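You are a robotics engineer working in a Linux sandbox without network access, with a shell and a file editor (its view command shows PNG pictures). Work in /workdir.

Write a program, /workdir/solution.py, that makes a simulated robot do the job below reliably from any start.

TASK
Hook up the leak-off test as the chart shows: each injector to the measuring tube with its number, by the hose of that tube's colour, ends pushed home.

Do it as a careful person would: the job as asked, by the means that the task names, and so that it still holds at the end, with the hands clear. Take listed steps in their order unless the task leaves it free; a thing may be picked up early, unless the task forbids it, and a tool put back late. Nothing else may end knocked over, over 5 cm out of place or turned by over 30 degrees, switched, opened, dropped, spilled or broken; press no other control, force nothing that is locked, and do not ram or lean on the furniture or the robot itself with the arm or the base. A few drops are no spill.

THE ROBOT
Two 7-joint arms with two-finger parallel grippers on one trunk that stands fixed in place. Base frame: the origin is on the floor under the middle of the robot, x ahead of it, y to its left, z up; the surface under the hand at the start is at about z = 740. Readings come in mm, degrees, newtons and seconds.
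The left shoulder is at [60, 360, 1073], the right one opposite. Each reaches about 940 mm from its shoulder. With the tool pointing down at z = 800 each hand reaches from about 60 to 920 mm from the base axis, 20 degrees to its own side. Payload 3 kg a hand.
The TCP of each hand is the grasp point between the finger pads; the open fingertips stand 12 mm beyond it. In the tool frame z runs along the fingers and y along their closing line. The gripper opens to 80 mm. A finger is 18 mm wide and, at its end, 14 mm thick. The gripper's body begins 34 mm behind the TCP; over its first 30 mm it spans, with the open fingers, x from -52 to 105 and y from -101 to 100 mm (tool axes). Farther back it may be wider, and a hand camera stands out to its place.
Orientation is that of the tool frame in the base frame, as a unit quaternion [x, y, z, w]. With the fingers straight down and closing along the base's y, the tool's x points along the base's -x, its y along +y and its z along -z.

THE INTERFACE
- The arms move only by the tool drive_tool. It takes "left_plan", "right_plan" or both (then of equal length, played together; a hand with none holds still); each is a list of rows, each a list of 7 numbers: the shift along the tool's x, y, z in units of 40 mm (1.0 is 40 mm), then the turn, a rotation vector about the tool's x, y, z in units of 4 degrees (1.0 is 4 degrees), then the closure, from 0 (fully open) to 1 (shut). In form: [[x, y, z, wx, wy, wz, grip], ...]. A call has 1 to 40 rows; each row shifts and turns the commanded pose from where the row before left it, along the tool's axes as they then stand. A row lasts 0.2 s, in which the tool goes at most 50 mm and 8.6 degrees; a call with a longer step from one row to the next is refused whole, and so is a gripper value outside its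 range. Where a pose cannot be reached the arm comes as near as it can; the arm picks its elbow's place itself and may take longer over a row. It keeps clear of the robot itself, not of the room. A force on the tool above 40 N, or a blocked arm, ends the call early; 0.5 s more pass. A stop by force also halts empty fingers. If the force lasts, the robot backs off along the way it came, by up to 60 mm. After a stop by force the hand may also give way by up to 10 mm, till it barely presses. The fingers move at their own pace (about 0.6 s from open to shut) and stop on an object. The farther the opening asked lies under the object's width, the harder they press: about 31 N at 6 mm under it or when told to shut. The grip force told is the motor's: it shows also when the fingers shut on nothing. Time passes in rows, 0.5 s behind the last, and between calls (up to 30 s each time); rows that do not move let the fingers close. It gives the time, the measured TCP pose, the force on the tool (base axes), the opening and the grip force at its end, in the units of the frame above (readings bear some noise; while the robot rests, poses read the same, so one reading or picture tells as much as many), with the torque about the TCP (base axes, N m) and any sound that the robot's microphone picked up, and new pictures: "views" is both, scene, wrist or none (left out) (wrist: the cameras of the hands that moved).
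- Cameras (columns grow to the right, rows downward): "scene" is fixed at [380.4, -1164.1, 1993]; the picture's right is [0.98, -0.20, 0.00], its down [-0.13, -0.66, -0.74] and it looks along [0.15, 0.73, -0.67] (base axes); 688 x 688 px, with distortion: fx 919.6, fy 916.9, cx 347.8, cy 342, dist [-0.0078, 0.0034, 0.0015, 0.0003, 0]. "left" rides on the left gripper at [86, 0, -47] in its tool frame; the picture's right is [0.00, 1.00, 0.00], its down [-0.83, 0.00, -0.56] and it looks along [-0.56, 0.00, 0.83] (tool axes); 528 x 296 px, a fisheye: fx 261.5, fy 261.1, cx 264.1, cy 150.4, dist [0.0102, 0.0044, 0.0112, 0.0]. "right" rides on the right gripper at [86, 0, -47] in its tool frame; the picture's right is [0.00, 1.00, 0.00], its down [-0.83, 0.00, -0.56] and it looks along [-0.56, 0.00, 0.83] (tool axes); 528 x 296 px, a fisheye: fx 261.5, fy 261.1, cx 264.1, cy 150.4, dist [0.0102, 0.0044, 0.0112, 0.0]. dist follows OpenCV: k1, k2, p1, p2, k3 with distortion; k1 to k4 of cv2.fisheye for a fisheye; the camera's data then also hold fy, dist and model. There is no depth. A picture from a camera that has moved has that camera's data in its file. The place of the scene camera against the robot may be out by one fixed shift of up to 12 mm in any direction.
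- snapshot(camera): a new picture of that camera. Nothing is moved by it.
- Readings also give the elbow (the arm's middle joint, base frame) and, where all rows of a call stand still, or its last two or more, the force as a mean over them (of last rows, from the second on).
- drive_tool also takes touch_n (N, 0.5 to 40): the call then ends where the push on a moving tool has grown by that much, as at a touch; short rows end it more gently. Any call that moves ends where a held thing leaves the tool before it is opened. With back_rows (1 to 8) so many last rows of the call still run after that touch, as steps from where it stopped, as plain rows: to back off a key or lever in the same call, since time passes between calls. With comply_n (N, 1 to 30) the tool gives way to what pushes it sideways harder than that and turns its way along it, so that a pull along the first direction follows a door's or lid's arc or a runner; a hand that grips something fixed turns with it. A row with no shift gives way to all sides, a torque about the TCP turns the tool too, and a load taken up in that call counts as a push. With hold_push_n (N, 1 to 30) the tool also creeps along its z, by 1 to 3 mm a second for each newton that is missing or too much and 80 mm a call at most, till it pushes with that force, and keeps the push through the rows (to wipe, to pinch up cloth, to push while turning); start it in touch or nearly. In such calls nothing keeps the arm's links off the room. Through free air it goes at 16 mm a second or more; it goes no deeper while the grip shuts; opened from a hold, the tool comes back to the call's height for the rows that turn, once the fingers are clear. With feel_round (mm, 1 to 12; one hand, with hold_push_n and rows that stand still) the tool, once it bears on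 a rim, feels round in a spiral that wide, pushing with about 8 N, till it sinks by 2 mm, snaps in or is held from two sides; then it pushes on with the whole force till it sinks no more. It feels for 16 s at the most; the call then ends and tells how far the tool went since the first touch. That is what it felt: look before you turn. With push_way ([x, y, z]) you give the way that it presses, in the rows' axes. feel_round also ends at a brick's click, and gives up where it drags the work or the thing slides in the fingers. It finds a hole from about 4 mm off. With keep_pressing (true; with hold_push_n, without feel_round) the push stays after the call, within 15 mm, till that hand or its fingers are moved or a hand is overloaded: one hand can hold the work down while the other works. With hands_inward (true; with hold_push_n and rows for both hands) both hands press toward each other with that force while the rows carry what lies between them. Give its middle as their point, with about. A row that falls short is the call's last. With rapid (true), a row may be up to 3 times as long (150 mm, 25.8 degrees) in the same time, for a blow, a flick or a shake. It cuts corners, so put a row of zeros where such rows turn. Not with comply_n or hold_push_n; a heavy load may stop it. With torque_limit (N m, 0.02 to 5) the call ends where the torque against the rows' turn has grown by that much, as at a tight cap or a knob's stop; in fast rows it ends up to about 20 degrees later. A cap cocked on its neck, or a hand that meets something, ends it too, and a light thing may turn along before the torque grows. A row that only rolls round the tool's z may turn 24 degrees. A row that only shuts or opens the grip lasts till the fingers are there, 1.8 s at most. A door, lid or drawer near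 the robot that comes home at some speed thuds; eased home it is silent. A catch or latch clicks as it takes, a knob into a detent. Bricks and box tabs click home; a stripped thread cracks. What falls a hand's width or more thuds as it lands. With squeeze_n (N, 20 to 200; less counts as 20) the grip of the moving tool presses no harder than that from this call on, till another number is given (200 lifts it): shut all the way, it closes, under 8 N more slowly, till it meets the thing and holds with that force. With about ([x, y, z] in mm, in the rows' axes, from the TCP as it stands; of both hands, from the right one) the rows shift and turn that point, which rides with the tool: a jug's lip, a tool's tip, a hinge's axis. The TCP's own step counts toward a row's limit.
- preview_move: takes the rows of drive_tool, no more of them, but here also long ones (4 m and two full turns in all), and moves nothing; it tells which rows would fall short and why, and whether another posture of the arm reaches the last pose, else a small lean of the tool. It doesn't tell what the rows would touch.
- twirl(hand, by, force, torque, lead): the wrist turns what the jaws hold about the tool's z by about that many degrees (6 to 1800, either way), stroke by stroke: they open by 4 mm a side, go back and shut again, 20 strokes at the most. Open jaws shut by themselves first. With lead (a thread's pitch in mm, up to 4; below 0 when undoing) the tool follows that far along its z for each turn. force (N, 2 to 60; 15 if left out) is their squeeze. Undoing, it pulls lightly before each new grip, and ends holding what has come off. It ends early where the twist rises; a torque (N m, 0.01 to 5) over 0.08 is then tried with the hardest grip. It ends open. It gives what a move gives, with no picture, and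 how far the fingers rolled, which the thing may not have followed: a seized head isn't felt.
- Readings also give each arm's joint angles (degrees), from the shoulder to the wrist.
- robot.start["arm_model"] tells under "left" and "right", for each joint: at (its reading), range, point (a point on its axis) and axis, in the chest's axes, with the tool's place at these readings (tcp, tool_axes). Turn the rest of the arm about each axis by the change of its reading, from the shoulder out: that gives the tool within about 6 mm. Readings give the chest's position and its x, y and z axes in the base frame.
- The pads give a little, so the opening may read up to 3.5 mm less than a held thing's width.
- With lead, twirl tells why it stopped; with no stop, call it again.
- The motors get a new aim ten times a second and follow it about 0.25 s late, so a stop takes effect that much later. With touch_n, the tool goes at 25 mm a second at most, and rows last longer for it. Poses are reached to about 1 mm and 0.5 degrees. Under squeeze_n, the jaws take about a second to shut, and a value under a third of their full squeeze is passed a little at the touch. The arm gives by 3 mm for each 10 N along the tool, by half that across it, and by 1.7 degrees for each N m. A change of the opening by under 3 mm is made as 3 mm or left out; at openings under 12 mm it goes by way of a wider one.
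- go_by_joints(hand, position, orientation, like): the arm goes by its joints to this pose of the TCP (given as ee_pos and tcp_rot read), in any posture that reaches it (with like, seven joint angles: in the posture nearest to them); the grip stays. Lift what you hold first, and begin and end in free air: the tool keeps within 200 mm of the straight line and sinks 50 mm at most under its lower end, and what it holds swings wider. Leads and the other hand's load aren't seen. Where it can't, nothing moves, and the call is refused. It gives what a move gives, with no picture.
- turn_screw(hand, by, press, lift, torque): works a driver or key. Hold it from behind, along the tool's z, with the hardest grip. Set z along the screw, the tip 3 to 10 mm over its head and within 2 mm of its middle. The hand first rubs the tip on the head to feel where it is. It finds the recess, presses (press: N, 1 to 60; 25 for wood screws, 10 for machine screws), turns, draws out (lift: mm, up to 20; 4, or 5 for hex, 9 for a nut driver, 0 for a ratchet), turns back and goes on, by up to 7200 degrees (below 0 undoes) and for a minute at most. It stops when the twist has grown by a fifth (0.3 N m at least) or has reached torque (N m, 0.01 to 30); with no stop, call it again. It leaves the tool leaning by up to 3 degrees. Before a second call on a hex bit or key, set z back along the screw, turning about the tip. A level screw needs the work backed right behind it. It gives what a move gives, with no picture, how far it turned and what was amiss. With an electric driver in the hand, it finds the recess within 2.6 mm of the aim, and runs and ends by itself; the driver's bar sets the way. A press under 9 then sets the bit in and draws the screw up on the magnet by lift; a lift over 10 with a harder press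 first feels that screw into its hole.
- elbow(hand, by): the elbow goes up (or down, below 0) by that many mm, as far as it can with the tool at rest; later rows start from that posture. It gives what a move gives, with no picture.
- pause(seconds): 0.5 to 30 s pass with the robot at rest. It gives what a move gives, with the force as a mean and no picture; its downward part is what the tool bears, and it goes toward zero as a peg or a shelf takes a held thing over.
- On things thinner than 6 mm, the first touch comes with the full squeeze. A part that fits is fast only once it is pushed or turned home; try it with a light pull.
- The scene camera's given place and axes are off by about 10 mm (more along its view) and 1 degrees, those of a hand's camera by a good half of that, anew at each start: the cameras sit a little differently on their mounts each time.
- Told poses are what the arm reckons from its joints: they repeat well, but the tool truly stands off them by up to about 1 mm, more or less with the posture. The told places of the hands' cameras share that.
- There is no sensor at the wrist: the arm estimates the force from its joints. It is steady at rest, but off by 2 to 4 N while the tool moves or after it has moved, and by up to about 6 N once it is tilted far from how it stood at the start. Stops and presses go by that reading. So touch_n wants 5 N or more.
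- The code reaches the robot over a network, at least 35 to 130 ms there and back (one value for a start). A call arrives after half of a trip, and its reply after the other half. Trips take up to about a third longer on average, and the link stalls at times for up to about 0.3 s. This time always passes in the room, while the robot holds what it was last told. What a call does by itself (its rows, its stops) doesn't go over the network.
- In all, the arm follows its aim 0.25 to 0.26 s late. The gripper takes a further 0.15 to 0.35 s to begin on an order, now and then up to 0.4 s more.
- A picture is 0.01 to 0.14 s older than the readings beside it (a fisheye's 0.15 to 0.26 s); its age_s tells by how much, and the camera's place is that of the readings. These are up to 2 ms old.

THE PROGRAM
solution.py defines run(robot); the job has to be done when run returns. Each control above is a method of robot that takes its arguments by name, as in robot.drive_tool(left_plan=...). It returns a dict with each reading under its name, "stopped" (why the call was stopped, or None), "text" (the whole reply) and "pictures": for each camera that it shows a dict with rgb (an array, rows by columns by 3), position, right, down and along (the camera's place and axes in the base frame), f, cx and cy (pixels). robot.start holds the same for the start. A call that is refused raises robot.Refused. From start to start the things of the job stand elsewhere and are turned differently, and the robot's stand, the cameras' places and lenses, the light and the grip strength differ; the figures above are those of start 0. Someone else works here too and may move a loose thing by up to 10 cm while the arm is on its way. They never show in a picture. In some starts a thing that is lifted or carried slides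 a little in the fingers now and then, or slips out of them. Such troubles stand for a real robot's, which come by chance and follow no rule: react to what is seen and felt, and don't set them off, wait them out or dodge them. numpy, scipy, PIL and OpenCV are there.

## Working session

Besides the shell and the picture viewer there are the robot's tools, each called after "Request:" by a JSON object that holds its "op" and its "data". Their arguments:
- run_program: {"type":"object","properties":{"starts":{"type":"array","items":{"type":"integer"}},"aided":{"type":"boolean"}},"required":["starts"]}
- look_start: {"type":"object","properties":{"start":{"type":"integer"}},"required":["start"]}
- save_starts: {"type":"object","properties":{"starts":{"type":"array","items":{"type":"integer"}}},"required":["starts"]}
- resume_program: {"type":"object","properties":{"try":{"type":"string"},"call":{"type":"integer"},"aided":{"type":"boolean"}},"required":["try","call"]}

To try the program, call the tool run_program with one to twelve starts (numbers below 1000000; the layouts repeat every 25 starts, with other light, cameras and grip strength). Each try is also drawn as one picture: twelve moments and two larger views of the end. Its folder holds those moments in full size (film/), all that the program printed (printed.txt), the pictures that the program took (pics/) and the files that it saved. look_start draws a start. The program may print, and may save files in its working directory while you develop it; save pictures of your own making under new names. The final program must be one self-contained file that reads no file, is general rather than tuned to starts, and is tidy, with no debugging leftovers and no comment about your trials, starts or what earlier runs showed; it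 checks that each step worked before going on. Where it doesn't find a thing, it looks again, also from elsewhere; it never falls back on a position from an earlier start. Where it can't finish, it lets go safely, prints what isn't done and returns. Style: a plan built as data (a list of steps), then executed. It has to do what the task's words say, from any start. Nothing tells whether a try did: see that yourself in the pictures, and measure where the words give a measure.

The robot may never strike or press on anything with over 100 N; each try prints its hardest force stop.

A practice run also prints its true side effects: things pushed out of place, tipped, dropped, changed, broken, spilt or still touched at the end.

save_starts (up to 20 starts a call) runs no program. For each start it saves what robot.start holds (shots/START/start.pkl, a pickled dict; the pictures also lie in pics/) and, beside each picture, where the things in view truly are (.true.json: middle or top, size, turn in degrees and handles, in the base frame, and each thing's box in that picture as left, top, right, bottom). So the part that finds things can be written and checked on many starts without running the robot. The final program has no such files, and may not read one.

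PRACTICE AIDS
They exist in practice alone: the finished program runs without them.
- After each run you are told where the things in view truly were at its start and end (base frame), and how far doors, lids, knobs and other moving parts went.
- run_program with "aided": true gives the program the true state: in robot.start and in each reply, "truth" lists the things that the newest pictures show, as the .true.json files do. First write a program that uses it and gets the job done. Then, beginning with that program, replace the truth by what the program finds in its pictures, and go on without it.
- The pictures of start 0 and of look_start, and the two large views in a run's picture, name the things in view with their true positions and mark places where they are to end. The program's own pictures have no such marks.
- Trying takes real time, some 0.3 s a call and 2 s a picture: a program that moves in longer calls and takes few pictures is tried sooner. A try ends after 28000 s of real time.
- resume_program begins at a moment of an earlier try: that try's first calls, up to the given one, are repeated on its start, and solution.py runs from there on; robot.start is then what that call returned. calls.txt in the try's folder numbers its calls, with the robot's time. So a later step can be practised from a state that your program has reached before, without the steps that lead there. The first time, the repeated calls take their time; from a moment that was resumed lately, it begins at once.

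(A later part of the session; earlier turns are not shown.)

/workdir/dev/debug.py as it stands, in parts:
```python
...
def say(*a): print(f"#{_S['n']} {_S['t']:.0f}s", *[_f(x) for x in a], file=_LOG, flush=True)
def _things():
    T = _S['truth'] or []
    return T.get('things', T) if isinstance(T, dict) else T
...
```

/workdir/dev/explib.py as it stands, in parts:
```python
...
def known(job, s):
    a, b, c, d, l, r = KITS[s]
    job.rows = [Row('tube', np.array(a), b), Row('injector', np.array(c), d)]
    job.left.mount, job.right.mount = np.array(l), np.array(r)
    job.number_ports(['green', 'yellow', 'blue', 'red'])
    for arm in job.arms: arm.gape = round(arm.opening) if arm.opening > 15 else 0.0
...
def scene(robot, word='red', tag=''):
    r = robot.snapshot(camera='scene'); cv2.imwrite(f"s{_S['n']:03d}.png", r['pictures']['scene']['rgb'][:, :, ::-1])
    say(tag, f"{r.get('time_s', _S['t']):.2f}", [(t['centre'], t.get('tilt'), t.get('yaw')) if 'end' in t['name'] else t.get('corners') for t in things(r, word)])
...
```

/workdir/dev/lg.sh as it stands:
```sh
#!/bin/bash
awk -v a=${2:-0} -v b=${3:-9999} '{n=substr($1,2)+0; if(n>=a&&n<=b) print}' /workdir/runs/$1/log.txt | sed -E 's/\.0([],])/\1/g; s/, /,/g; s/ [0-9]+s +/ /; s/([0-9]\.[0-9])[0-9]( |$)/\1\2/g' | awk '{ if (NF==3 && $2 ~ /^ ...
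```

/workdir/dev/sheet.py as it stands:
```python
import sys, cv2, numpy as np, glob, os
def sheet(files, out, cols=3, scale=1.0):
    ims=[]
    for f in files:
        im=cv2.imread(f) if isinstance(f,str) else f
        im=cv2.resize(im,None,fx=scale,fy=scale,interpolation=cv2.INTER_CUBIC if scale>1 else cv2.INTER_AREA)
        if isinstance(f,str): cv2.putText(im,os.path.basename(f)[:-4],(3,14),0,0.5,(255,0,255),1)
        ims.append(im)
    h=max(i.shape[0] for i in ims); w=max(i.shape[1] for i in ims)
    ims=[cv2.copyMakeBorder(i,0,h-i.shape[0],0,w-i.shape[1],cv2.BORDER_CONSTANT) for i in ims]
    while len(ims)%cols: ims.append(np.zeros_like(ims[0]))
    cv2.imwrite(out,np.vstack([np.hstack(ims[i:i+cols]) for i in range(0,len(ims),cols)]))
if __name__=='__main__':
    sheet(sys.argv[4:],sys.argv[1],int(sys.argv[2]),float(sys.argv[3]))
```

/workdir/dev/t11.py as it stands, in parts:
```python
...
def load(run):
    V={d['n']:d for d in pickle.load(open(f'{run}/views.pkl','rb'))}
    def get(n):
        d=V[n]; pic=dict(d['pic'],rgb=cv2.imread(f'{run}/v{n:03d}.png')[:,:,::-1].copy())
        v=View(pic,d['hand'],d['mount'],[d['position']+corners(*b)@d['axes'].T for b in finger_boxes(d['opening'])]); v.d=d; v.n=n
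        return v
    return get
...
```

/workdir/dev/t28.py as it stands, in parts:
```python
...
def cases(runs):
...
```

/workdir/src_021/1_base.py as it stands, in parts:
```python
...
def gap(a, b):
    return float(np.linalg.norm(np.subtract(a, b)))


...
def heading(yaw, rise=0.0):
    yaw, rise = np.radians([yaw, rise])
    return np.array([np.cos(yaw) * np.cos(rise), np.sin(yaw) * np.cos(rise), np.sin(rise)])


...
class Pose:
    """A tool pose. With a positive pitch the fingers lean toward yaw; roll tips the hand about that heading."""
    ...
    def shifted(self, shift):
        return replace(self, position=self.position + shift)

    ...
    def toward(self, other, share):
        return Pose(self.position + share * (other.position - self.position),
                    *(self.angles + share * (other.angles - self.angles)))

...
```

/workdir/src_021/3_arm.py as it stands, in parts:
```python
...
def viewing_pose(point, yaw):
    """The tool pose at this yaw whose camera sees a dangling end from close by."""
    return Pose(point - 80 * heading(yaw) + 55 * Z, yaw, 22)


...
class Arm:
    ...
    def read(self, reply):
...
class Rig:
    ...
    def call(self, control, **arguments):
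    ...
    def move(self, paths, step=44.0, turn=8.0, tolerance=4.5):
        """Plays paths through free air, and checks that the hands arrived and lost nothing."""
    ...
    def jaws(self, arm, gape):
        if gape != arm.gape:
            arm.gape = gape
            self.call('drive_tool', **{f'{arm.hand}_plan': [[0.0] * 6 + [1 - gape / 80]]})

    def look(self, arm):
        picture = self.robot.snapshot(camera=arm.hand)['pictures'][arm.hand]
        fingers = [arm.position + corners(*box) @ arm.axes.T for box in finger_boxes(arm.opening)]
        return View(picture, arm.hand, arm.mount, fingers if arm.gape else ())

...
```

```bash
cd /workdir && sed -i "s/^RUNS=.*/RUNS=[sys.argv[1]+'_start%d'%s for s in (0,3,9,13,16,22)]/; s/ - 40/ - 32/" dev/t28.py && sed -i '1s/split("if __name__")/split("\\nif __name__")/' dev/t29.py dev/t30.py && python3 dev/t29.py 021 | sed -E 's/ tipup [ -]?[0-9.]+//g; s/ {20,}/   /' | awk '{k=$1; printf "%s\n", $0}' | grep -v '   [ti] ' | cut -c1-110
```

```text
0#78     L r pre [-0.1, 1.2, -2.0] ? > [-0.1, 0.2, -2.9] ?
0#113    R r pre  -0.5 -0.5  0.8 | y  2 up  1 >  -0.5  0.5  0.8 | y -1 up  1
0#194    R b pre [-0.4, -2.8, -0.8] ? > [-0.1, 0.2, -1.7] ?
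0#226    L b pre   0.9 -0.9  0.0 | y  1 up  0 >   0.9  0.1  0.0 | y  1 up  0
0#330    R y pre [0.7, -0.9, 0.1] ? > [0.7, 1.3, 0.1] ?
0#368    L y pre [0.6, 0.1, 1.6] ? > [0.6, 0.1, 1.6] ?
0#454    L g pre   0.1 -0.6 -0.0 | y  0 up -1 >   0.1 -0.6 -0.0 | y  0 up -1
0#486    R g pre [1.3, -0.1, -0.0] ? > [4.0, 0.8, 6.8] ?
0#517    R g pre [-0.5, -1.3, 0.0] ? > [-0.4, 0.7, 0.0] ?
3#75     L r pre   0.6 -0.1 -0.1 | y  0 up  2 >   0.7  0.9 -0.1 | y  0 up  2
3#107    R r pre [-0.7, -0.4, 0.1] ? > [2.3, 0.7, 7.1] ?
3#171    R r pre [-0.2, -1.7, 0.8] ? > [-1.2, 0.3, 1.8] ?
3#289    R b pre [-0.7, -0.4, 0.9] ? > [-0.7, 0.6, 0.9] ?
3#319    L b pre [0.0, -0.2, -0.4] ? > [0.4, 0.7, 5.0] ?
3#412    R y pre [-0.1, 1.1, -0.0] ? > [-0.0, 0.1, -0.0] ?
3#443    L y pre  -0.1 -0.4 -0.2 | y -2 up -1 >  -0.1  0.6 -0.2 | y  1 up -1
3#527    L g pre [-0.4, 2.1, -1.2] ? > [-0.2, 1.1, -2.2] ?
3#558    R g pre  -0.1 -1.1 -0.9 | y -0 up  1 >  -0.2 -0.1 -0.9 | y -0 up  1
9#78     L r pre [-3.5, 0.8, -1.2] ? > [-3.5, 0.8, -1.2] ?
9#109    R r pre  -3.1 -0.9  0.6 | y  1 up -1 >  -3.2  0.1  0.6 | y -2 up -1
9#219    R b pre [-3.3, -2.4, -1.7] ? > [-3.3, 0.6, -1.7] ?
9#256    L b pre  -1.9  0.6  0.5 | y  1 up  3 >  -1.9  0.6  0.5 | y -2 up  3
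9#340    R y pre [-2.6, -2.8, -1.8] ? > [-2.7, 0.2, -1.8] ?
9#371    L y pre  -4.0  0.6 -0.4 | y  4 up -0 >  -4.0  0.6 -0.4 | y  0 up -0
9#452    L g pre [-4.3, 1.0, -1.3] ? > [-4.2, 1.0, -2.3] ?
9#494    R g pre  -2.7 -1.7  1.1 | y -2 up -1 >  -2.9  0.3  1.1 | y  0 up -1
13#79    L r pre [1.1, 0.7, -0.0] ? > [1.1, -0.3, -0.0] ?
13#131   R r pre [-0.5, -0.1, -0.3] ? > [-0.5, -0.1, -0.3] ?
13#212   R b pre [-1.2, -2.6, -0.4] ? > [-2.1, 0.4, -1.7] ?
13#245   L b pre [0.9, 1.0, -0.9] ? > [2.2, 0.2, 1.0] ?
13#331   R y pre  -0.2 -0.2  0.7 | y -0 up -2 >  -0.2 -0.2  0.7 | y -0 up -2
13#361   L y pre [1.4, 1.3, -0.4] ? > [1.4, 0.3, -0.4] ?
13#442   L g pre [0.6, 2.2, -1.8] ? > [-0.5, 0.3, -1.8] ?
13#473   R g pre  -0.1 -0.2  0.7 | y -1 up  1 >  -0.1 -0.2  0.7 | y -1 up  1
16#76    L r pre [-1.6, 1.7, -1.7] ? > [-1.5, 0.7, -2.7] ?
16#110   R r pre  -0.2 -2.2  0.2 | y  1 up  2 >  -0.2 -0.2  0.1 | y  1 up  2
16#193   R b pre [-1.6, -1.4, -1.2] ? > [-1.6, -0.4, -1.2] ?
16#224   L b pre  -0.2  0.7 -0.3 | y  1 up  1 >  -0.2  0.7 -0.3 | y  1 up  1
16#310   R y pre [-0.1, -1.4, -0.3] ? > [-0.1, -0.4, -0.3] ?
16#343   L y pre   0.3  0.9  0.4 | y -0 up -0 >   1.1 -0.2  0.5 | y -1 up -0
16#427   L g pre   0.1  0.2  0.8 | y -0 up  2 >   0.1  0.2  0.8 | y -0 up  2
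16#457   R g pre [1.7, -4.4, 1.7] ? > [3.5, -0.3, 6.7] ?
16#505   R g pre [-0.7, -7.5, -1.1] ? > [0.1, -0.5, -2.1] ?
22#78    L r pre [-0.6, 0.7, -1.2] ? > [-0.5, -0.3, -2.2] ?
22#133   R r pre   1.2  0.2  0.1 | y  1 up  3 >   1.2  0.2  0.1 | y  1 up  3
22#216   R b pre   1.7 -0.7 -1.3 | y -0 up -2 >   0.7  0.3 -1.4 | y -0 up -5
22#246   L b pre [1.0, 0.4, 0.2] ? > [3.1, -0.5, 7.2] ?
22#327   L b pre [0.1, 0.5, 0.3] ? > [1.3, 0.3, 3.4] ?
22#412   L b pre [0.5, 0.5, -1.3] ? > [2.8, -0.3, -4.1] ?
22#501   R y pre [-0.4, -3.6, -1.1] ? > [-0.8, 0.3, -2.1] ?
22#536   L y pre   0.6  0.3  0.2 | y -0 up  3 >   0.6  0.3  0.2 | y  3 up  3
22#632   L g pre [-0.5, 0.0, -1.3] ? > [-0.5, -0.9, -0.9] ?
22#664   R g pre [0.5, 0.5, -0.1] ? > [-0.5, 0.3, -0.1] ?
```

```bash
cd /workdir && cat > dev/t35.py <<'E'
exec(open('/workdir/dev/t28.py').read().split("\nif __name__")[0])
ims=[]
for s,n,col in ((0,486,'green'),(3,107,'red'),(3,319,'blue'),(16,457,'green'),(22,246,'blue'),(22,327,'blue'),(22,412,'blue'),(16,505,'green'),(0,517,'green')):
    get,job=load(f'runs/021_start{s}'); p=max(k for k in get.V if k<n)
    for k in (p,n):
        d=get.V[k]; T=[t for t in d['truth'] if t['name']==col+' hose end']; t=min(T,key=lambda t:t['centre'][2])
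        print(s,k,d['hand'][0],t['centre'],'tilt',t['tilt'],'tcp',d['position'],np.round(d['pose'][1:]),d['opening'])
    H=[t for t in get.V[p]['truth'] if t['name']==col+' hose']
    if H: print('    ',sorted(H[0]['corners'],key=lambda c:c[2])[:4])
    ims.append(get(n).rgb[:,:,::-1].copy())
sheet(ims,'v/a.png',3,0.9)
E
python3 dev/t35.py 021; dev/lg.sh 021_start0 478 490; sed -n 478,488p runs/021_start0/calls.txt | cut -c1-200
```

```text
0 479 r [602.0, 3.0, 961.0] tilt 6 tcp [ 643.1  -64.  1015. ] [122.  22.] 80.2
0 486 r [601.0, 10.0, 959.0] tilt 6 tcp [602.2  -3.8 969. ] [90. 63.] 12.5
     [[615.0, -45.0, 1229.0], [616.0, -45.0, 1241.0], [599.0, 58.0, 1418.0], [599.0, 58.0, 1418.0]]
3 101 r [623.0, 4.0, 958.0] tilt 2 tcp [ 665.7  -64.  1012. ] [122.  22.] 79.9
3 107 r [622.0, 11.0, 955.0] tilt 3 tcp [622.3  -2.1 964.6] [90. 58.] 12.6
     [[648.0, -44.0, 1230.0], [648.0, -44.0, 1230.0], [618.0, 59.0, 1418.0], [618.0, 59.0, 1418.0]]
3 313 l [637.0, 0.0, 951.0] tilt 9 tcp [ 677.4   66.5 1005.2] [-122.   22.] 79.9
3 319 l [639.0, -5.0, 950.0] tilt 9 tcp [635.6   4.5 959. ] [-80.  51.] 12.6
     [[665.0, 41.0, 1211.0], [665.0, 41.0, 1211.0], [617.0, -55.0, 1416.0], [617.0, -55.0, 1416.0]]
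16 451 r [608.0, 3.0, 958.0] tilt 2 tcp [ 646.   -64.9 1015.2] [122.  22.] 80.1
16 457 r [604.0, 8.0, 956.0] tilt 3 tcp [603.4  -4.7 966.9] [90. 58.] 12.3
     [[644.0, -38.0, 1223.0], [642.0, -40.0, 1246.0], [601.0, 57.0, 1417.0], [601.0, 57.0, 1417.0]]
22 240 l [624.0, -4.0, 964.0] tilt 3 tcp [ 667.4   62.4 1020.4] [-122.   22.] 80.0
22 246 l [623.0, -11.0, 962.0] tilt 2 tcp [623.9   2.3 972.3] [-90.  59.] 12.3
     [[642.0, 44.0, 1234.0], [642.0, 44.0, 1239.0], [618.0, -59.0, 1419.0], [618.0, -59.0, 1419.0]]
22 321 l [624.0, -8.0, 969.0] tilt 40 tcp [ 667.    60.  1024.9] [-122.   22.] 79.9
22 327 l [623.0, -11.0, 968.0] tilt 39 tcp [628.6  -2.1 975.3] [-90.  54.] 12.8
     [[640.0, 40.0, 1228.0], [641.0, 40.0, 1239.0], [619.0, -57.0, 1420.0], [619.0, -57.0, 1420.0]]
22 406 l [625.0, -18.0, 967.0] tilt 43 tcp [ 666.    45.9 1019.5] [-122.   22.] 79.6
22 412 l [623.0, -15.0, 966.0] tilt 43 tcp [630.1 -13.7 973.3] [-90.  54.] 13.1
     [[646.0, 31.0, 1228.0], [646.0, 31.0, 1228.0], [618.0, -58.0, 1418.0], [618.0, -58.0, 1418.0]]
16 499 r [607.0, 15.0, 950.0] tilt 2 tcp [ 642.7  -49.1 1004.8] [122.  22.] 79.6
16 505 r [600.0, 14.0, 949.0] tilt 2 tcp [599.3   9.6 956.1] [90. 62.] 12.5
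     [[644.0, -26.0, 1215.0], [641.0, -28.0, 1245.0], [600.0, 57.0, 1416.0], [600.0, 57.0, 1416.0]]
0 511 r [654.0, 71.0, 958.0] tilt 7 tcp [6.9590e+02 2.0000e-01 1.0128e+03] [122.  22.] 79.4
0 517 r [652.0, 71.0, 958.0] tilt 5 tcp [653.3  65.3 965.2] [90. 55.] 12.9
     [[707.0, 80.0, 1231.0], [707.0, 80.0, 1237.0], [608.0, 72.0, 1418.0], [608.0, 72.0, 1418.0]]
#479 ends [v473 v475 v477 v479] [End(g [601.2,2.8,961.3] [-3,9,-100] s0.96)] true [[[602,3,961] 6]]
#480 elbow r [26] [-1,26,26,96,12,65,-104]
#486 gauge R was [0.8,0,-0.1] -0deg now None y 1.2 true [4,0.8,6.8] tilt 6 grip 31.2 12.5
#488 XX take the dangling green end was missed
#489 elbow r [32] [-19,20,32,122,71,56,-129]
478 691.6 s drive_tool
479 691.8 s snapshot
480 693.2 s elbow
481 693.3 s preview_move
482 694.5 s drive_tool
483 698.6 s drive_tool
484 700.0 s drive_tool
485 701.9 s drive_tool
486 702.1 s snapshot
487 703.3 s drive_tool
488 705.3 s drive_tool
```

View /workdir/v/a.png

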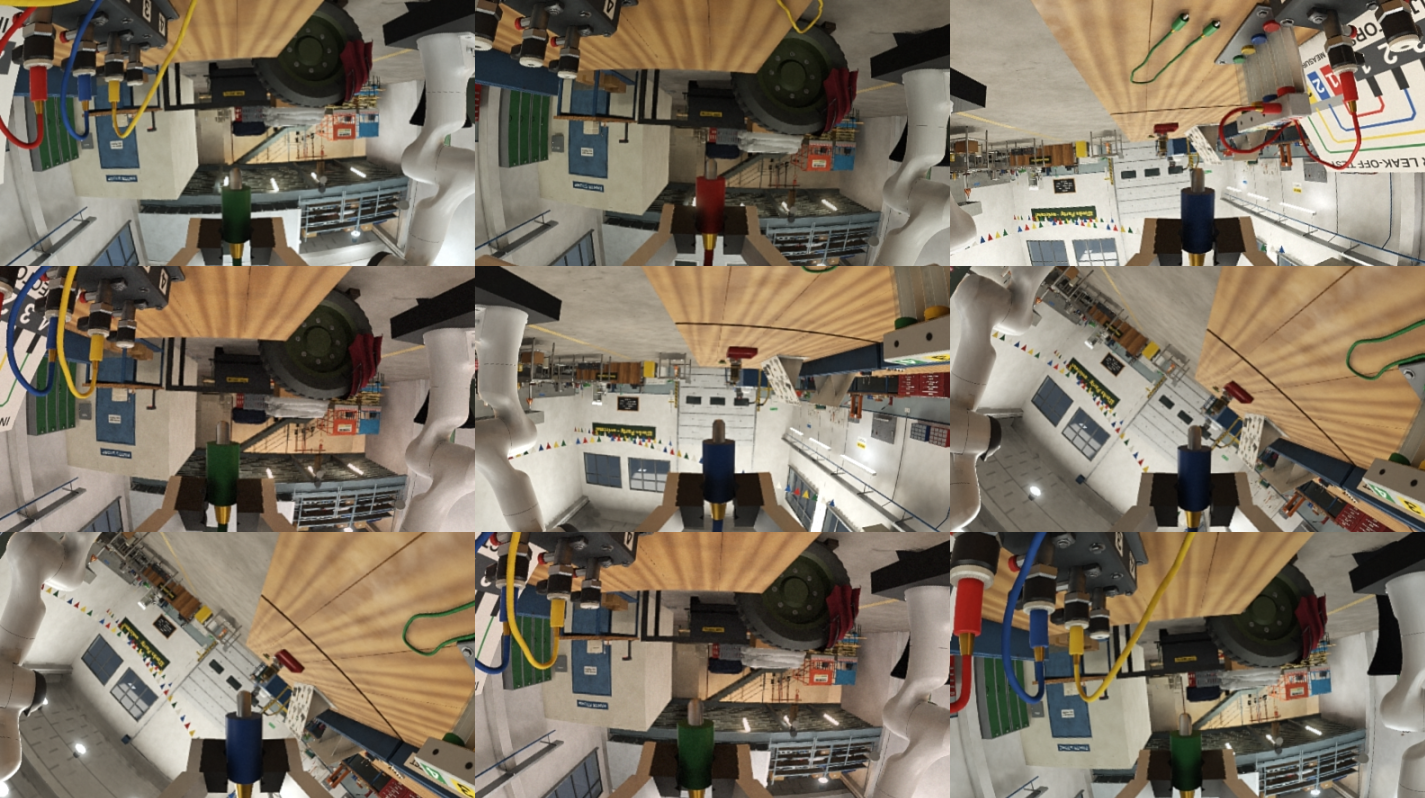

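```bash
cd /workdir && cat > dev/t36.py <<'E'
exec(open('/workdir/dev/t28.py').read().split("\nif __name__")[0])
rows=[]
for r in sys.argv[1:]:
  for run in sorted(glob.glob(f'runs/{r}_start*')):
    run=run[5:]
    for run,n,v,col,was,true,port in cases([run]):
        if port: continue
        V=pickle.load(open(f'runs/{run}/views.pkl','rb')); p=[d for d in V if d['n']<n][-1]; d=v.d
        c0,c1=[min((np.array(t['centre']) for t in x['truth'] if t['name']==col+' hose end'),key=lambda c:gap(c,d['position'])) for x in (p,d)]
        H=[np.array(c) for t in p['truth'] if t['name']==col+' hose' for c in t['corners']]
        f=heading(d['pose'][1]); s=heading(d['pose'][1]+90)
        H=sorted({tuple(((h-c0)@np.array([f,s,Z]).T).round().astype(int).tolist()) for h in H if h[2]-c0[2]>30},key=lambda h:h[2])
        rows.append(((c1-c0)@d['axes'][:,2],f"{run[:3]} {run[9:]}#{n} {d['hand'][0]} z{c0[2]:.0f} pitch {d['pose'][2]:.0f} shift {((c1-c0)@d['axes']).round().astype(int).tolist()} o{d['opening']} hose {H[:2]}"))
for k,s in sorted(rows)[::-1]:
    if 'z9' in s or k>2: print(s)
E
python3 dev/t36.py 021 020
```

```text
020 22#234 l z961 pitch 63 shift [-1, 0, 8] o12.5 hose [(-46, 25, 264), (-46, 27, 280)]
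021 3#107 r z958 pitch 58 shift [-1, 1, 8] o12.6 hose [(-48, -25, 272), (55, 5, 460)]
020 3#95 r z954 pitch 54 shift [-2, 0, 7] o12.6 hose [(-47, -26, 267), (-47, -26, 273)]
021 0#486 r z961 pitch 63 shift [-1, 1, 7] o12.5 hose [(-48, -13, 268), (-48, -14, 280)]
021 22#246 l z964 pitch 59 shift [-2, -1, 7] o12.3 hose [(-48, 18, 270), (-48, 18, 275)]
021 16#457 r z958 pitch 58 shift [-1, 4, 5] o12.3 hose [(-41, -36, 265), (-43, -34, 288)]
021 3#319 l z951 pitch 51 shift [-3, 1, 5] o12.6 hose [(-36, 35, 260), (51, -29, 465)]
020 9#98 r z958 pitch 49 shift [-2, 3, 4] o12.7 hose [(-45, -25, 273), (55, 6, 462)]
021 22#327 l z969 pitch 54 shift [-1, 0, 3] o12.8 hose [(-48, 16, 259), (-48, 17, 270)]
020 0#97 r z952 pitch 55 shift [-1, 1, 3] o12.5 hose [(-48, -24, 267), (-48, -24, 273)]
021 13#245 l z951 pitch 63 shift [0, -1, 2] o12.8 hose [(-4, 4, 44), (-4, 1, 61)]
020 16#122 r z953 pitch 55 shift [1, 0, 1] o13.0 hose [(0, 76, 469)]
021 16#343 l z943 pitch 53 shift [1, -1, 1] o12.8 hose [(80, -15, 477)]
020 13#143 r z939 pitch 38 shift [0, 1, 1] o12.4 hose [(66, 29, 481), (65, 23, 490)]
020 22#100 r z937 pitch 60 shift [1, 1, 1] o12.9 hose [(-7, -54, 266), (-7, -54, 273)]
021 3#171 r z943 pitch 58 shift [-1, 2, 0] o12.9 hose [(-46, -24, 268), (-46, -23, 281)]
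021 0#517 r z958 pitch 55 shift [0, 2, 0] o12.9 hose [(9, -53, 273), (9, -53, 279)]
020 9#395 l z949 pitch 54 shift [0, 1, 0] o13.0 hose [(77, -16, 475)]
020 3#337 l z951 pitch 66 shift [0, 1, 0] o12.9 hose [(7, 36, 247), (7, 36, 253)]
020 3#311 l z953 pitch 62 shift [0, 1, 0] o12.9 hose [(-33, 5, 247), (60, -7, 467)]
021 3#443 l z939 pitch 54 shift [0, 1, 0] o12.9 hose [(76, -12, 479)]
020 9#286 l z961 pitch 51 shift [0, 1, 0] o12.7 hose [(9, -58, 265), (9, -58, 271)]
021 3#412 r z953 pitch 57 shift [0, -1, 0] o12.9 hose [(53, 6, 274), (-96, -19, 453)]
021 9#371 l z945 pitch 52 shift [0, 0, 0] o13.2 hose [(6, 12, 48), (57, 6, 260)]
021 9#256 l z957 pitch 53 shift [0, 0, 0] o12.7 hose [(2, 5, 50), (78, -12, 465)]
021 22#536 l z944 pitch 55 shift [0, 0, 0] o12.7 hose [(6, 6, 72), (46, -33, 261)]
021 22#133 r z949 pitch 61 shift [0, 0, 0] o12.9 hose [(-5, 75, 471)]
021 16#224 l z956 pitch 51 shift [0, 0, 0] o13.0 hose [(76, -11, 464)]
021 13#473 r z951 pitch 52 shift [0, 0, 0] o12.8 hose [(5, -13, 48), (73, -39, 469)]
021 13#131 r z971 pitch 66 shift [0, 0, 0] o12.8 hose [(12, -51, 243), (12, -52, 249)]
021 0#368 l z965 pitch 41 shift [0, 0, 0] o12.9 hose [(16, 1, 64), (-54, -9, 233)]
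020 3#392 l z951 pitch 62 shift [0, 0, 0] o12.9 hose [(-36, 4, 247), (-36, 3, 253)]
020 3#365 l z951 pitch 57 shift [0, 0, 0] o12.6 hose [(-22, 28, 247), (-22, 28, 252)]
020 3#172 r z937 pitch 58 shift [0, 0, 0] o12.6 hose [(-14, -51, 274), (7, 17, 480)]
020 22#389 l z973 pitch 52 shift [0, 0, 0] o13.0 hose [(-49, 20, 260), (-49, 21, 271)]
020 16#393 l z963 pitch 80 shift [0, 0, 0] o13.0 hose [(-23, -3, 38), (-24, -4, 43)]
020 16#278 l z955 pitch 66 shift [0, 0, 0] o13.0 hose [(-2, -71, 467)]
020 16#252 l z956 pitch 61 shift [0, 0, 0] o12.8 hose [(79, -10, 465)]
020 13#306 l z949 pitch 68 shift [0, 0, 0] o12.6 hose [(-47, 12, 261), (-12, -57, 472)]
020 13#280 l z951 pitch 64 shift [0, 0, 0] o12.8 hose [(4, 4, 43), (-8, -47, 254)]
020 0#340 l z962 pitch 84 shift [0, 0, 0] o12.5 hose [(-26, -5, 42), (-26, -7, 53)]
020 0#241 l z956 pitch 61 shift [0, 0, 0] o12.9 hose [(2, -18, 65), (81, -12, 465)]
021 0#226 l z956 pitch 49 shift [0, 1, 0] o12.5 hose [(80, -1, 465)]
021 9#109 r z951 pitch 53 shift [0, 1, 0] o12.7 hose [(79, 15, 470)]
021 13#361 l z950 pitch 58 shift [0, -1, 0] o12.4 hose [(-46, 15, 269), (-46, 15, 276)]
021 16#110 r z955 pitch 42 shift [0, 2, 0] o13.0 hose [(77, -4, 466)]
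021 16#310 r z959 pitch 57 shift [0, 1, 0] o12.5 hose [(52, 15, 274), (52, 15, 281)]
020 9#447 l z951 pitch 80 shift [0, 1, 0] o13.0 hose [(-18, 8, 39), (-18, 9, 45)]
021 0#113 r z951 pitch 57 shift [0, 1, 0] o12.9 hose [(38, 52, 265), (69, 41, 470)]
021 3#558 r z955 pitch 57 shift [0, 1, 0] o12.6 hose [(44, 47, 262), (69, 37, 466)]
021 9#494 r z953 pitch 61 shift [0, 2, 0] o12.7 hose [(-3, 14, 77), (66, 15, 468)]
020 22#126 l z946 pitch 49 shift [0, 1, 0] o12.7 hose [(12, 57, 268), (69, 6, 472)]
020 9#473 l z949 pitch 47 shift [0, 1, 0] o13.2 hose [(4, 19, 40), (5, 19, 46)]
021 22#664 r z961 pitch 60 shift [-1, 0, 0] o13.0 hose [(-3, 6, 49), (3, -40, 154)]
021 16#505 r z950 pitch 62 shift [1, 7, -1] o12.5 hose [(-41, -37, 265), (-43, -34, 295)]
020 13#343 l z949 pitch 61 shift [1, 1, -1] o12.8 hose [(4, 1, 44), (-43, -28, 260)]
020 16#304 l z955 pitch 66 shift [0, 0, -1] o13.0 hose [(41, -60, 467)]
021 22#412 l z967 pitch 54 shift [3, -1, -1] o13.1 hose [(-49, 21, 261), (40, -7, 451)]
```

```bash
cd /workdir && cat dev/exp.sh dev/explib.py; sed -n 99,108p runs/021_start3/calls.txt; dev/lg.sh 021_start3 32 107 | cut -c1-170
```

```text
#!/bin/bash
# build solution.py = src + experiment file (defines experiment(job, robot)) + debug wrapper
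cd /workdir
python3 - "$1" <<'P'
import sys,glob
s='\n\n\n'.join(open(f).read().strip('\n') for f in sorted(glob.glob('src/*.py')))+'\n'
s+=open('dev/explib.py').read()+open(sys.argv[1]).read()+open('dev/debug.py').read()
open('solution.py','w').write(s)
compile(s,'solution.py','exec')
P

KITS = {0: ([744.7, -131.0, 874.8], 0.10, [750.6, 144.3, 865.1], 0.13, [1.6, -2.1, -9.7, 0.2, 0.7, 0.2], [0.7, -5.0, -7.9, 0.3, 0.4, 0.6]),
        13: ([793.9, -180.4, 874.8], 0.06, [799.7, 94.7, 865.2], 0.08, [2.8, 4.6, -9.0, 0.4, 0.2, -0.4], [1.3, -4.4, -3.4, -0.4, -0.1, -0.8]),
        3: ([793.4, -229.9, 874.7], 0.02, [799.4, 45.2, 865.0], 0.12, [-3.5, 1.3, 4.6, -0.2, 0.3, 0.0], [2.0, 0.9, -9.6, 0.5, -0.0, -1.1]),
        9: ([743.3, -29.4, 873.2], 0.00, [749.4, 245.7, 863.8], 0.12, [-1.5, -1.5, 2.6, -0.2, 0.4, 0.2], [2.9, 0.1, 13.8, -0.4, -0.3, -0.2])}
def known(job, s):
    a, b, c, d, l, r = KITS[s]
    job.rows = [Row('tube', np.array(a), b), Row('injector', np.array(c), d)]
    job.left.mount, job.right.mount = np.array(l), np.array(r)
    job.number_ports(['green', 'yellow', 'blue', 'red'])
    for arm in job.arms: arm.gape = round(arm.opening) if arm.opening > 15 else 0.0
def P(x, y, z, yaw=0, pitch=0): return Pose(np.array([x, y, z], float), yaw, pitch)
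def things(r, word):
    T = r.get('truth') or []; T = T.get('things', T) if isinstance(T, dict) else T
    return [t for t in T if word in t['name']]
def scene(robot, word='red', tag=''):
    r = robot.snapshot(camera='scene'); cv2.imwrite(f"s{_S['n']:03d}.png", r['pictures']['scene']['rgb'][:, :, ::-1])
    say(tag, f"{r.get('time_s', _S['t']):.2f}", [(t['centre'], t.get('tilt'), t.get('yaw')) if 'end' in t['name'] else t.get('corners') for t in things(r, word)])
def run(robot):
    experiment(Job(robot), robot)
KITS[9] = ([743.6, -29.4, 874.1], 0.0, [749.5, 245.4, 864.8], 0.06, [-2.3, -1.3, 2.6, -0.4, 0.5, 0.2], [2.9, 3.2, 12.8, 0, -0.3, 0])
def true_held(job, arm, port):
    job.look(arm); t = min([t for t in _things() if t['name'] == port.colour + ' hose end'], key=lambda t: gap(t['centre'], arm.position))
    lean = t['tilt'] if port.kind == 'tube' else 0
    axis = heading(0, lean - 90)
    e = End(port.colour, np.array(t['centre']), axis).moved(arm.axes.T, -arm.position @ arm.axes)
    return End(port.colour, e.centre * (1, 0, 1), unit(e.axis * (1, 0, 1)))
99 139.1 s snapshot
100 140.8 s drive_tool
101 140.9 s snapshot
102 141.4 s preview_move
103 142.6 s drive_tool
104 146.4 s drive_tool
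105 147.8 s drive_tool
106 149.2 s drive_tool
107 149.4 s snapshot
108 156.4 s drive_tool
#33 -> best_hold [-55.9 R P([558,-320,753] 75 0 0) Pc(z742 s0.9 c0.00)]
#40 -> best_hold [-55.1 R P([557,-321,753] 75 0 0) Pc(z742 s1.0 c0.00)]
#45 shut R P([557,-322,753] 75 0 0) z 752.8 F [0,0.5,0.5] o 4.1
#52 moved 36
#56 ends [v52 v54 v56] [[[617,-57,1088] 1.00] [[630,12,1219] 0.99]] true [[[617,-55,1087] 3] [[630,16,1219] 6]]
#61 moved 91
#63 moved 9
#69 ends [v63 v65 v67 v69] [End(r [629.9,15.1,1218.8] [5,8,-100] s0.98)] true [[[617,-55,1087] 2] [[630,15,1219] 6]]
#75 gauge L was [0.7,0,-0.3] 0deg now [0.4,0,-0.3] y 0.7 true [0.7,0.9,-0.1] tilt 6 grip 31.7 12.9
#75 took L P([629,20,1227] -90 53 3) [1,7,21,100,54,61,-92]
#84 moved 38
#88 ends [v84 v86 v88] [[[623,4,957] 1.00]] true [[[623,4,958] 2]]
#93 moved 190
#95 moved 1
#101 ends [v95 v97 v99 v101] [End(r [622.6,3.8,957.2] [4,1,-100] s0.98)] true [[[623,4,958] 2]]
#107 gauge R was [0.1,0,-0.2] 0deg now [4.3,0,-0.2] y 1.0 true [2.3,0.7,7.1] tilt 3 grip 32.4 12.6
#107 took R P([623,-3,965] 90 58 -2) [3,25,23,112,74,44,-126]
#107 plug tube 1
```

```bash
cd /workdir && cat > dev/e6.py <<'E'
def experiment(job, robot):
    known(job, 3); r = job.right
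    pose = Pose(np.array([622.6, -2.6, 964.8]), 90, 58, -2)
    def show(tag):
        job.look(r); say(tag, r.position, [t['centre'] for t in _things() if t['name'] == 'red hose end'], [sorted(t['corners'], key=lambda c: c[2])[0] for t in _things() if t['name'] == 'red hose'])
    show('start'); job.call('pause', seconds=0.5); show('wait'); job.call('pause', seconds=0.5); show('wait'); job.call('pause', seconds=3); show('wait')
    for back in (20, 10, 5, 0):
        job.move({r: [pose.shifted(-back * Y)]}, step=5); show(back); job.call('pause', seconds=0.5); show('wait')
    scene(robot)
    job.call('pause', seconds=3); show('wait')
    job.jaws(r, 25); show('25'); job.jaws(r, 16); show('16'); job.jaws(r, 0); show('shut')
    job.look(job.left)
E
dev/exp.sh dev/e6.py
```

```text
(no output)
```

Request:
{"op": "resume_program", "data": {"try": "021_start3", "call": 104, "aided": true}}

```text
start 3: the program ran to its end; ended at 172 s after 33 calls; force stops 0; side effects: lo hose red a is still touched; lo hose red b is still touched; picture: runs/022_start3/film.png
truly, at the start (base frame, mm): red hose middle [550.0, -240.0, 743.0]; red hose end middle [561.0, -89.0, 747.0], turned 6.0 degrees; red hose end middle [610.0, -101.0, 747.0], turned 158.0 degrees; blue hose middle [713.0, 69.0, 743.0]; blue hose end middle [681.0, -70.0, 747.0], turned 148.0 degrees; blue hose end middle [729.0, -86.0, 747.0], turned 142.0 degrees; yellow hose middle [502.0, 200.0, 733.0]; yellow hose end middle [554.0, 58.0, 747.0], turned -146.0 degrees; yellow hose end middle [597.0, 85.0, 747.0], turned -148.0 degrees; green hose middle [656.0, -329.0, 743.0]; green hose end middle [678.0, -180.0, 747.0], turned 152.0 degrees; green hose end middle [725.0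, -195.0, 747.0], turned -10.0 degrees
truly, at the end (base frame, mm): red hose middle [628.0, -4.0, 1225.0]; red hose end middle [623.0, 11.0, 955.0], turned 12.0 degrees; red hose end middle [616.0, 69.0, 1400.0], turned 1.0 degrees; blue hose middle [713.0, 69.0, 743.0]; blue hose end middle [681.0, -70.0, 747.0], turned 148.0 degrees; blue hose end middle [729.0, -86.0, 747.0], turned 142.0 degrees; yellow hose middle [502.0, 200.0, 733.0]; yellow hose end middle [554.0, 58.0, 747.0], turned -146.0 degrees; yellow hose end middle [597.0, 85.0, 747.0], turned -148.0 degrees; green hose middle [656.0, -329.0, 743.0]; green hose end middle [678.0, -180.0, 747.0], turned 152.0 degrees; green hose end middle [725.0, -195.0, 747.0], turned -10.0 degrees; hose chart middle [1015.0, -156.0, 873.0], turned -93.0 degrees
calls 33 pics 17 sim 171.5 real 34
```

```bash
cd /workdir && cat runs/022_start3/log.txt | cut -c1-250; ls runs/022_start3; python3 dev/sheet.py v/a.png 2 1.0 runs/022_start3/s0*.png runs/022_start3/v033.png runs/022_start3/v022.png
```

```text
#0 0s kit [[[793.4, -229.9, 874.7] 0.02] [[799.4, 45.2, 865.0] 0.12]] [[-3.5, 1.3, 4.6, -0.2, 0.3, 0.0] [2.0, 0.9, -9.6, 0.5, -0.0, -1.1]] [green yellow blue red]
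#1 0s start [621.7, -36.3, 964.1] [[624.00 11.00 955.00] [616.00 69.00 1400.00]] [[635.00 -43.00 1228.00]]
#3 148s wait [621.7, -36.4, 964.2] [[624.00 11.00 955.00] [616.00 69.00 1400.00]] [[635.00 -43.00 1228.00]]
#5 149s wait [621.7, -36.4, 964.2] [[624.00 11.00 955.00] [616.00 69.00 1400.00]] [[635.00 -43.00 1228.00]]
#7 153s wait [621.7, -36.4, 964.2] [[624.00 11.00 955.00] [616.00 69.00 1400.00]] [[635.00 -43.00 1228.00]]
#9 154s 20 [623.1, -22.5, 964.9] [[624.00 11.00 955.00] [616.00 69.00 1400.00]] [[635.00 -43.00 1228.00]]
#11 156s wait [623.1, -22.6, 964.9] [[624.00 11.00 955.00] [616.00 69.00 1400.00]] [[635.00 -43.00 1228.00]]
#13 157s 10 [622.8, -12.4, 965.1] [[624.00 11.00 955.00] [616.00 69.00 1400.00]] [[635.00 -43.00 1228.00]]
#15 158s wait [622.9, -12.5, 965.2] [[624.00 11.00 955.00] [616.00 69.00 1400.00]] [[635.00 -43.00 1228.00]]
#17 160s 5 [623.2, -7.4, 964.8] [[624.00 11.00 955.00] [616.00 69.00 1400.00]] [[635.00 -43.00 1228.00]]
#19 161s wait [623.2, -7.6, 965.0] [[624.00 11.00 955.00] [616.00 69.00 1400.00]] [[635.00 -43.00 1228.00]]
#21 162s 0 [622.7, -2.2, 965.1] [[624.00 11.00 955.00] [616.00 69.00 1400.00]] [[635.00 -43.00 1228.00]]
#23 164s wait [622.7, -2.3, 965.2] [[624.00 11.00 955.00] [616.00 69.00 1400.00]] [[635.00 -43.00 1228.00]]
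#24 164s  163.50 [[[618.00 60.00 1418.00] [618.00 60.00 1418.00] [635.00 -43.00 1228.00] [635.00 -43.00 1228.00]] [[624.00 11.00 955.00] 3 12.00] [[616.00 69.00 1400.00] 30 1.00]]
#26 167s wait [622.7, -2.3, 965.1] [[624.00 11.00 955.00] [616.00 69.00 1400.00]] [[635.00 -43.00 1228.00]]
#28 169s 25 [622.7, -2.3, 965.1] [[624.00 11.00 955.00] [616.00 69.00 1400.00]] [[635.00 -43.00 1228.00]]
#30 170s 16 [622.7, -2.3, 965.1] [[623.00 11.00 955.00] [616.00 69.00 1400.00]] [[635.00 -43.00 1228.00]]
#32 172s shut [622.7, -2.3, 965.1] [[623.00 11.00 955.00] [616.00 69.00 1400.00]] [[634.00 -43.00 1228.00]]
calls.txt
film
film.png
log.txt
pics
printed.txt
s024.png
solution.py
v001.png
v003.png
v005.png
v007.png
v009.png
v011.png
v013.png
v015.png
v017.png
v019.png
v021.png
v023.png
v026.png
v028.png
v030.png
v032.png
v033.png
views.pkl[ WARN:0@0.019] global loadsave.cpp:275 findDecoder imread_('runs/022_start3/v022.png'): can't open/read file: check file path/integrity
Traceback (most recent call last):
  File "/workdir/dev/sheet.py", line 14, in <module>
    sheet(sys.argv[4:],sys.argv[1],int(sys.argv[2]),float(sys.argv[3]))
    ~~~~~^^^^^^^^^^^^^^^^^^^^^^^^^^^^^^^^^^^^^^^^^^^^^^^^^^^^^^^^^^^^^^
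  File "/workdir/dev/sheet.py", line 6, in sheet
    im=cv2.resize(im,None,fx=scale,fy=scale,interpolation=cv2.INTER_CUBIC if scale>1 else cv2.INTER_AREA)
cv2.error: OpenCV(4.12.0) /io/opencv/modules/imgproc/src/resize.cpp:4208: error: (-215:Assertion failed) !ssize.empty() in function 'resize'
```

```bash
cd /workdir && cat > dev/e6.py <<'E'
def experiment(job, robot):
    known(job, 3); r = job.right
    pose = Pose(np.array([622.6, -2.6, 964.8]), 90, 58, -2)
    def show(tag):
        job.look(r); say(tag, r.pose, [t['centre'] for t in _things() if t['name'] == 'red hose end' and t['centre'][2] < 1200], [sorted(t['corners'], key=lambda c: c[2])[0] for t in _things() if t['name'] == 'red hose'])
    show('start'); scene(robot); job.call('pause', seconds=5); show('wait')
    for k, goal in enumerate([viewing_pose(np.array([622.6, 3.8, 957.2]), 90), pose.shifted(-60 * Y), pose.shifted(-35 * Y)]):
        a = r.pose
        for share in (0.25, 0.5, 0.75, 1):
            job.move({r: [a.toward(goal, share)]}); job.call('pause', seconds=0.5); show(k + share)
        scene(robot)
E
dev/exp.sh dev/e6.py
```

```text
(no output)
```

Request:
{"op": "resume_program", "data": {"try": "021_start3", "call": 103, "aided": true}}

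```text
start 3: the program ran to its end; ended at 178 s after 43 calls; force stops 0; side effects: lo hose red b is still touched; picture: runs/023_start3/film.png
truly, at the start (base frame, mm): red hose middle [550.0, -240.0, 743.0]; red hose end middle [561.0, -89.0, 747.0], turned 6.0 degrees; red hose end middle [610.0, -101.0, 747.0], turned 158.0 degrees; blue hose middle [713.0, 69.0, 743.0]; blue hose end middle [681.0, -70.0, 747.0], turned 148.0 degrees; blue hose end middle [729.0, -86.0, 747.0], turned 142.0 degrees; yellow hose middle [502.0, 200.0, 733.0]; yellow hose end middle [554.0, 58.0, 747.0], turned -146.0 degrees; yellow hose end middle [597.0, 85.0, 747.0], turned -148.0 degrees; green hose middle [656.0, -329.0, 743.0]; green hose end middle [678.0, -180.0, 747.0], turned 152.0 degrees; green hose end middle [725.0, -195.0, 747.0], turned -10.0 degrees
truly, at the end (base frame, mm): red hose middle [629.0, -4.0, 1225.0]; red hose end middle [625.0, 12.0, 955.0], turned 12.0 degrees; red hose end middle [616.0, 70.0, 1400.0], turned 1.0 degrees; blue hose middle [713.0, 69.0, 743.0]; blue hose end middle [681.0, -70.0, 747.0], turned 148.0 degrees; blue hose end middle [729.0, -86.0, 747.0], turned 142.0 degrees; yellow hose middle [502.0, 200.0, 733.0]; yellow hose end middle [554.0, 58.0, 747.0], turned -146.0 degrees; yellow hose end middle [597.0, 85.0, 747.0], turned -148.0 degrees; green hose middle [656.0, -329.0, 743.0]; green hose end middle [678.0, -180.0, 747.0], turned 152.0 degrees; green hose end middle [725.0, -195.0, 747.0], turned -10.0 degrees; hose chart middle [1015.0, -156.0, 873.0], turned -93.0 degrees
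calls 43 pics 14 sim 177.6 real 63
```

```bash
cd /workdir && cat runs/023_start3/log.txt | cut -c1-200; python3 dev/sheet.py v/a.png 2 1.0 runs/023_start3/s0*.png
```

```text
#0 0s kit [[[793.4, -229.9, 874.7] 0.02] [[799.4, 45.2, 865.0] 0.12]] [[-3.5, 1.3, 4.6, -0.2, 0.3, 0.0] [2.0, 0.9, -9.6, 0.5, -0.0, -1.1]] [green yellow blue red]
#1 0s start P([666, -64, 1012] 122 22 0) [[626.00 9.00 955.00]] [[644.00 -41.00 1222.00]]
#2 0s  0.00 [[[618.00 59.00 1418.00] [618.00 59.00 1418.00] [644.00 -42.00 1228.00] [644.00 -41.00 1222.00]] [[626.00 9.00 955.00] 2 21.00] [[616.00 69.00 1400.00] 30 1.00]]
#4 148s wait P([666, -64, 1012] 122 22 0) [[627.00 12.00 955.00]] [[643.00 -40.00 1221.00]]
#7 151s 0.25 P([655, -67, 1012] 114 22 0) [[625.00 12.00 955.00]] [[635.00 -43.00 1228.00]]
#10 153s 0.50 P([644, -70, 1012] 106 22 0) [[625.00 12.00 955.00]] [[635.00 -43.00 1228.00]]
#13 156s 0.75 P([633, -73, 1012] 98 22 0) [[625.00 12.00 955.00]] [[635.00 -43.00 1228.00]]
#16 158s 1 P([623, -76, 1012] 90 22 0) [[625.00 12.00 955.00]] [[635.00 -43.00 1228.00]]
#17 158s  158.30 [[[618.00 59.00 1418.00] [618.00 59.00 1418.00] [635.00 -43.00 1228.00] [635.00 -43.00 1228.00]] [[625.00 12.00 955.00] 3 12.00] [[616.00 69.00 1400.00] 30 1.00]]
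#20 161s 1.25 P([623, -73, 1000] 90 31 -0) [[625.00 12.00 955.00]] [[635.00 -43.00 1228.00]]
#23 163s 1.50 P([623, -69, 988] 90 40 -1) [[625.00 12.00 955.00]] [[635.00 -43.00 1228.00]]
#26 166s 1.75 P([623, -66, 977] 90 49 -2) [[625.00 12.00 955.00]] [[635.00 -43.00 1228.00]]
#29 168s 2 P([623, -63, 965] 90 58 -2) [[625.00 12.00 955.00]] [[635.00 -43.00 1228.00]]
#30 168s  168.40 [[[618.00 59.00 1418.00] [618.00 59.00 1418.00] [635.00 -43.00 1228.00] [635.00 -43.00 1228.00]] [[625.00 12.00 955.00] 3 12.00] [[616.00 69.00 1400.00] 30 1.00]]
#33 171s 2.25 P([623, -56, 965] 90 58 -2) [[625.00 12.00 955.00]] [[635.00 -43.00 1228.00]]
#36 173s 2.50 P([623, -50, 965] 90 58 -2) [[625.00 12.00 955.00]] [[635.00 -43.00 1228.00]]
#39 175s 2.75 P([623, -44, 965] 90 58 -2) [[625.00 12.00 955.00]] [[635.00 -43.00 1228.00]]
#42 178s 3 P([623, -38, 965] 90 58 -2) [[625.00 12.00 955.00]] [[635.00 -43.00 1228.00]]
#43 178s  177.60 [[[618.00 59.00 1418.00] [618.00 59.00 1418.00] [635.00 -43.00 1228.00] [635.00 -43.00 1228.00]] [[625.00 12.00 955.00] 3 12.00] [[616.00 70.00 1400.00] 30 1.00]]
```

```bash
cd /workdir && cat > dev/e6.py <<'E'
def experiment(job, robot):
    known(job, 3); r = job.right
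    def show(tag):
        job.look(r); say(tag, r.pose, [(t['centre'], t['yaw']) for t in _things() if t['name'] == 'red hose end' and t['centre'][2] < 1200], [sorted(t['corners'], key=lambda c: c[2])[0] for t in _things() if t['name'] == 'red hose'])
    show('start')
    for k in range(4): job.call('pause', seconds=2); show('wait')
    for yaw in (105, 113, 122):
        job.move({r: [viewing_pose(np.array([623., 4, 957]), yaw)]}); show(yaw); job.call('pause', seconds=3); show('wait')
    scene(robot); job.look(job.left)
    job.jaws(r, 42); show('42')
    for k in range(3): job.call('pause', seconds=2); show('wait')
E
dev/exp.sh dev/e6.py
```

```text
(no output)
```

Request:
{"op": "resume_program", "data": {"try": "021_start3", "call": 99, "aided": true}}

```text
start 3: the program ran to its end; ended at 176 s after 31 calls; force stops 0; side effects: lo hose red b is still touched; lo hose red is still touched; picture: runs/024_start3/film.png
truly, at the start (base frame, mm): red hose middle [550.0, -240.0, 743.0]; red hose end middle [561.0, -89.0, 747.0], turned 6.0 degrees; red hose end middle [610.0, -101.0, 747.0], turned 158.0 degrees; blue hose middle [713.0, 69.0, 743.0]; blue hose end middle [681.0, -70.0, 747.0], turned 148.0 degrees; blue hose end middle [729.0, -86.0, 747.0], turned 142.0 degrees; yellow hose middle [502.0, 200.0, 733.0]; yellow hose end middle [554.0, 58.0, 747.0], turned -146.0 degrees; yellow hose end middle [597.0, 85.0, 747.0], turned -148.0 degrees; green hose middle [656.0, -329.0, 743.0]; green hose end middle [678.0, -180.0, 747.0], turned 152.0 degrees; green hose end middle [725.0, -195.0, 747.0], turned -10.0 degrees
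truly, at the end (base frame, mm): red hose middle [632.0, -2.0, 1225.0]; red hose end middle [627.0, 13.0, 954.0], turned 19.0 degrees; red hose end middle [616.0, 69.0, 1400.0], turned 1.0 degrees; blue hose middle [713.0, 69.0, 743.0]; blue hose end middle [681.0, -70.0, 747.0], turned 148.0 degrees; blue hose end middle [729.0, -86.0, 747.0], turned 142.0 degrees; yellow hose middle [502.0, 200.0, 733.0]; yellow hose end middle [554.0, 58.0, 747.0], turned -146.0 degrees; yellow hose end middle [597.0, 85.0, 747.0], turned -148.0 degrees; green hose middle [656.0, -329.0, 743.0]; green hose end middle [678.0, -180.0, 747.0], turned 152.0 degrees; green hose end middle [725.0, -195.0, 747.0], turned -10.0 degrees; hose chart middle [1015.0, -156.0, 873.0], turned -93.0 degrees
calls 31 pics 16 sim 175.3 real 61
```

```bash
cd /workdir && cat runs/024_start3/log.txt | cut -c1-200; ls runs/024_start3/
```

```text
#0 0s kit [[[793.4, -229.9, 874.7] 0.02] [[799.4, 45.2, 865.0] 0.12]] [[-3.5, 1.3, 4.6, -0.2, 0.3, 0.0] [2.0, 0.9, -9.6, 0.5, -0.0, -1.1]] [green yellow blue red]
#1 0s start P([633, -75, 1012] 97 22 -0) [[[623.00 4.00 958.00] 11.00]] [[634.00 -48.00 1224.00]]
#3 142s wait P([633, -75, 1012] 97 22 -0) [[[623.00 4.00 958.00] 11.00]] [[634.00 -48.00 1224.00]]
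#5 145s wait P([633, -75, 1012] 97 22 -0) [[[623.00 4.00 958.00] 11.00]] [[634.00 -48.00 1224.00]]
#7 147s wait P([633, -75, 1012] 97 22 -0) [[[623.00 4.00 958.00] 11.00]] [[634.00 -48.00 1224.00]]
#9 150s wait P([633, -75, 1012] 97 22 -0) [[[623.00 4.00 958.00] 11.00]] [[634.00 -48.00 1224.00]]
#11 152s 105 P([644, -73, 1012] 105 22 0) [[[623.00 4.00 958.00] 11.00]] [[634.00 -48.00 1224.00]]
#13 155s wait P([644, -73, 1012] 105 22 0) [[[623.00 4.00 958.00] 11.00]] [[634.00 -48.00 1224.00]]
#15 157s 113 P([654, -70, 1012] 113 22 0) [[[623.00 4.00 958.00] 11.00]] [[634.00 -48.00 1224.00]]
#17 160s wait P([654, -70, 1012] 113 22 0) [[[623.00 4.00 958.00] 11.00]] [[634.00 -48.00 1224.00]]
#19 162s 122 P([665, -64, 1012] 122 22 0) [[[623.00 4.00 957.00] 17.00]] [[647.00 -44.00 1230.00]]
#21 165s wait P([665, -64, 1012] 122 22 0) [[[627.00 11.00 955.00] 20.00]] [[644.00 -41.00 1221.00]]
#22 165s  165.40 [[[618.00 60.00 1418.00] [618.00 60.00 1418.00] [644.00 -41.00 1228.00] [644.00 -41.00 1221.00]] [[627.00 11.00 955.00] 2 20.00] [[616.00 70.00 1400.00] 30 1.00]]
#25 167s 42 P([665, -64, 1012] 122 22 0) [[[627.00 12.00 955.00] 19.00]] [[644.00 -41.00 1221.00]]
#27 170s wait P([665, -64, 1012] 122 22 0) [[[627.00 12.00 955.00] 19.00]] [[643.00 -40.00 1221.00]]
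#29 173s wait P([665, -64, 1012] 122 22 0) [[[627.00 13.00 954.00] 19.00]] [[643.00 -40.00 1221.00]]
#31 175s wait P([665, -64, 1012] 122 22 0) [[[627.00 13.00 954.00] 19.00]] [[643.00 -40.00 1221.00]]
calls.txt
film
film.png
log.txt
pics
printed.txt
s022.png
solution.py
v001.png
v003.png
v005.png
v007.png
v009.png
v011.png
v013.png
v015.png
v017.png
v019.png
v021.png
v023.png
v025.png
v027.png
v029.png
v031.png
views.pkl
```

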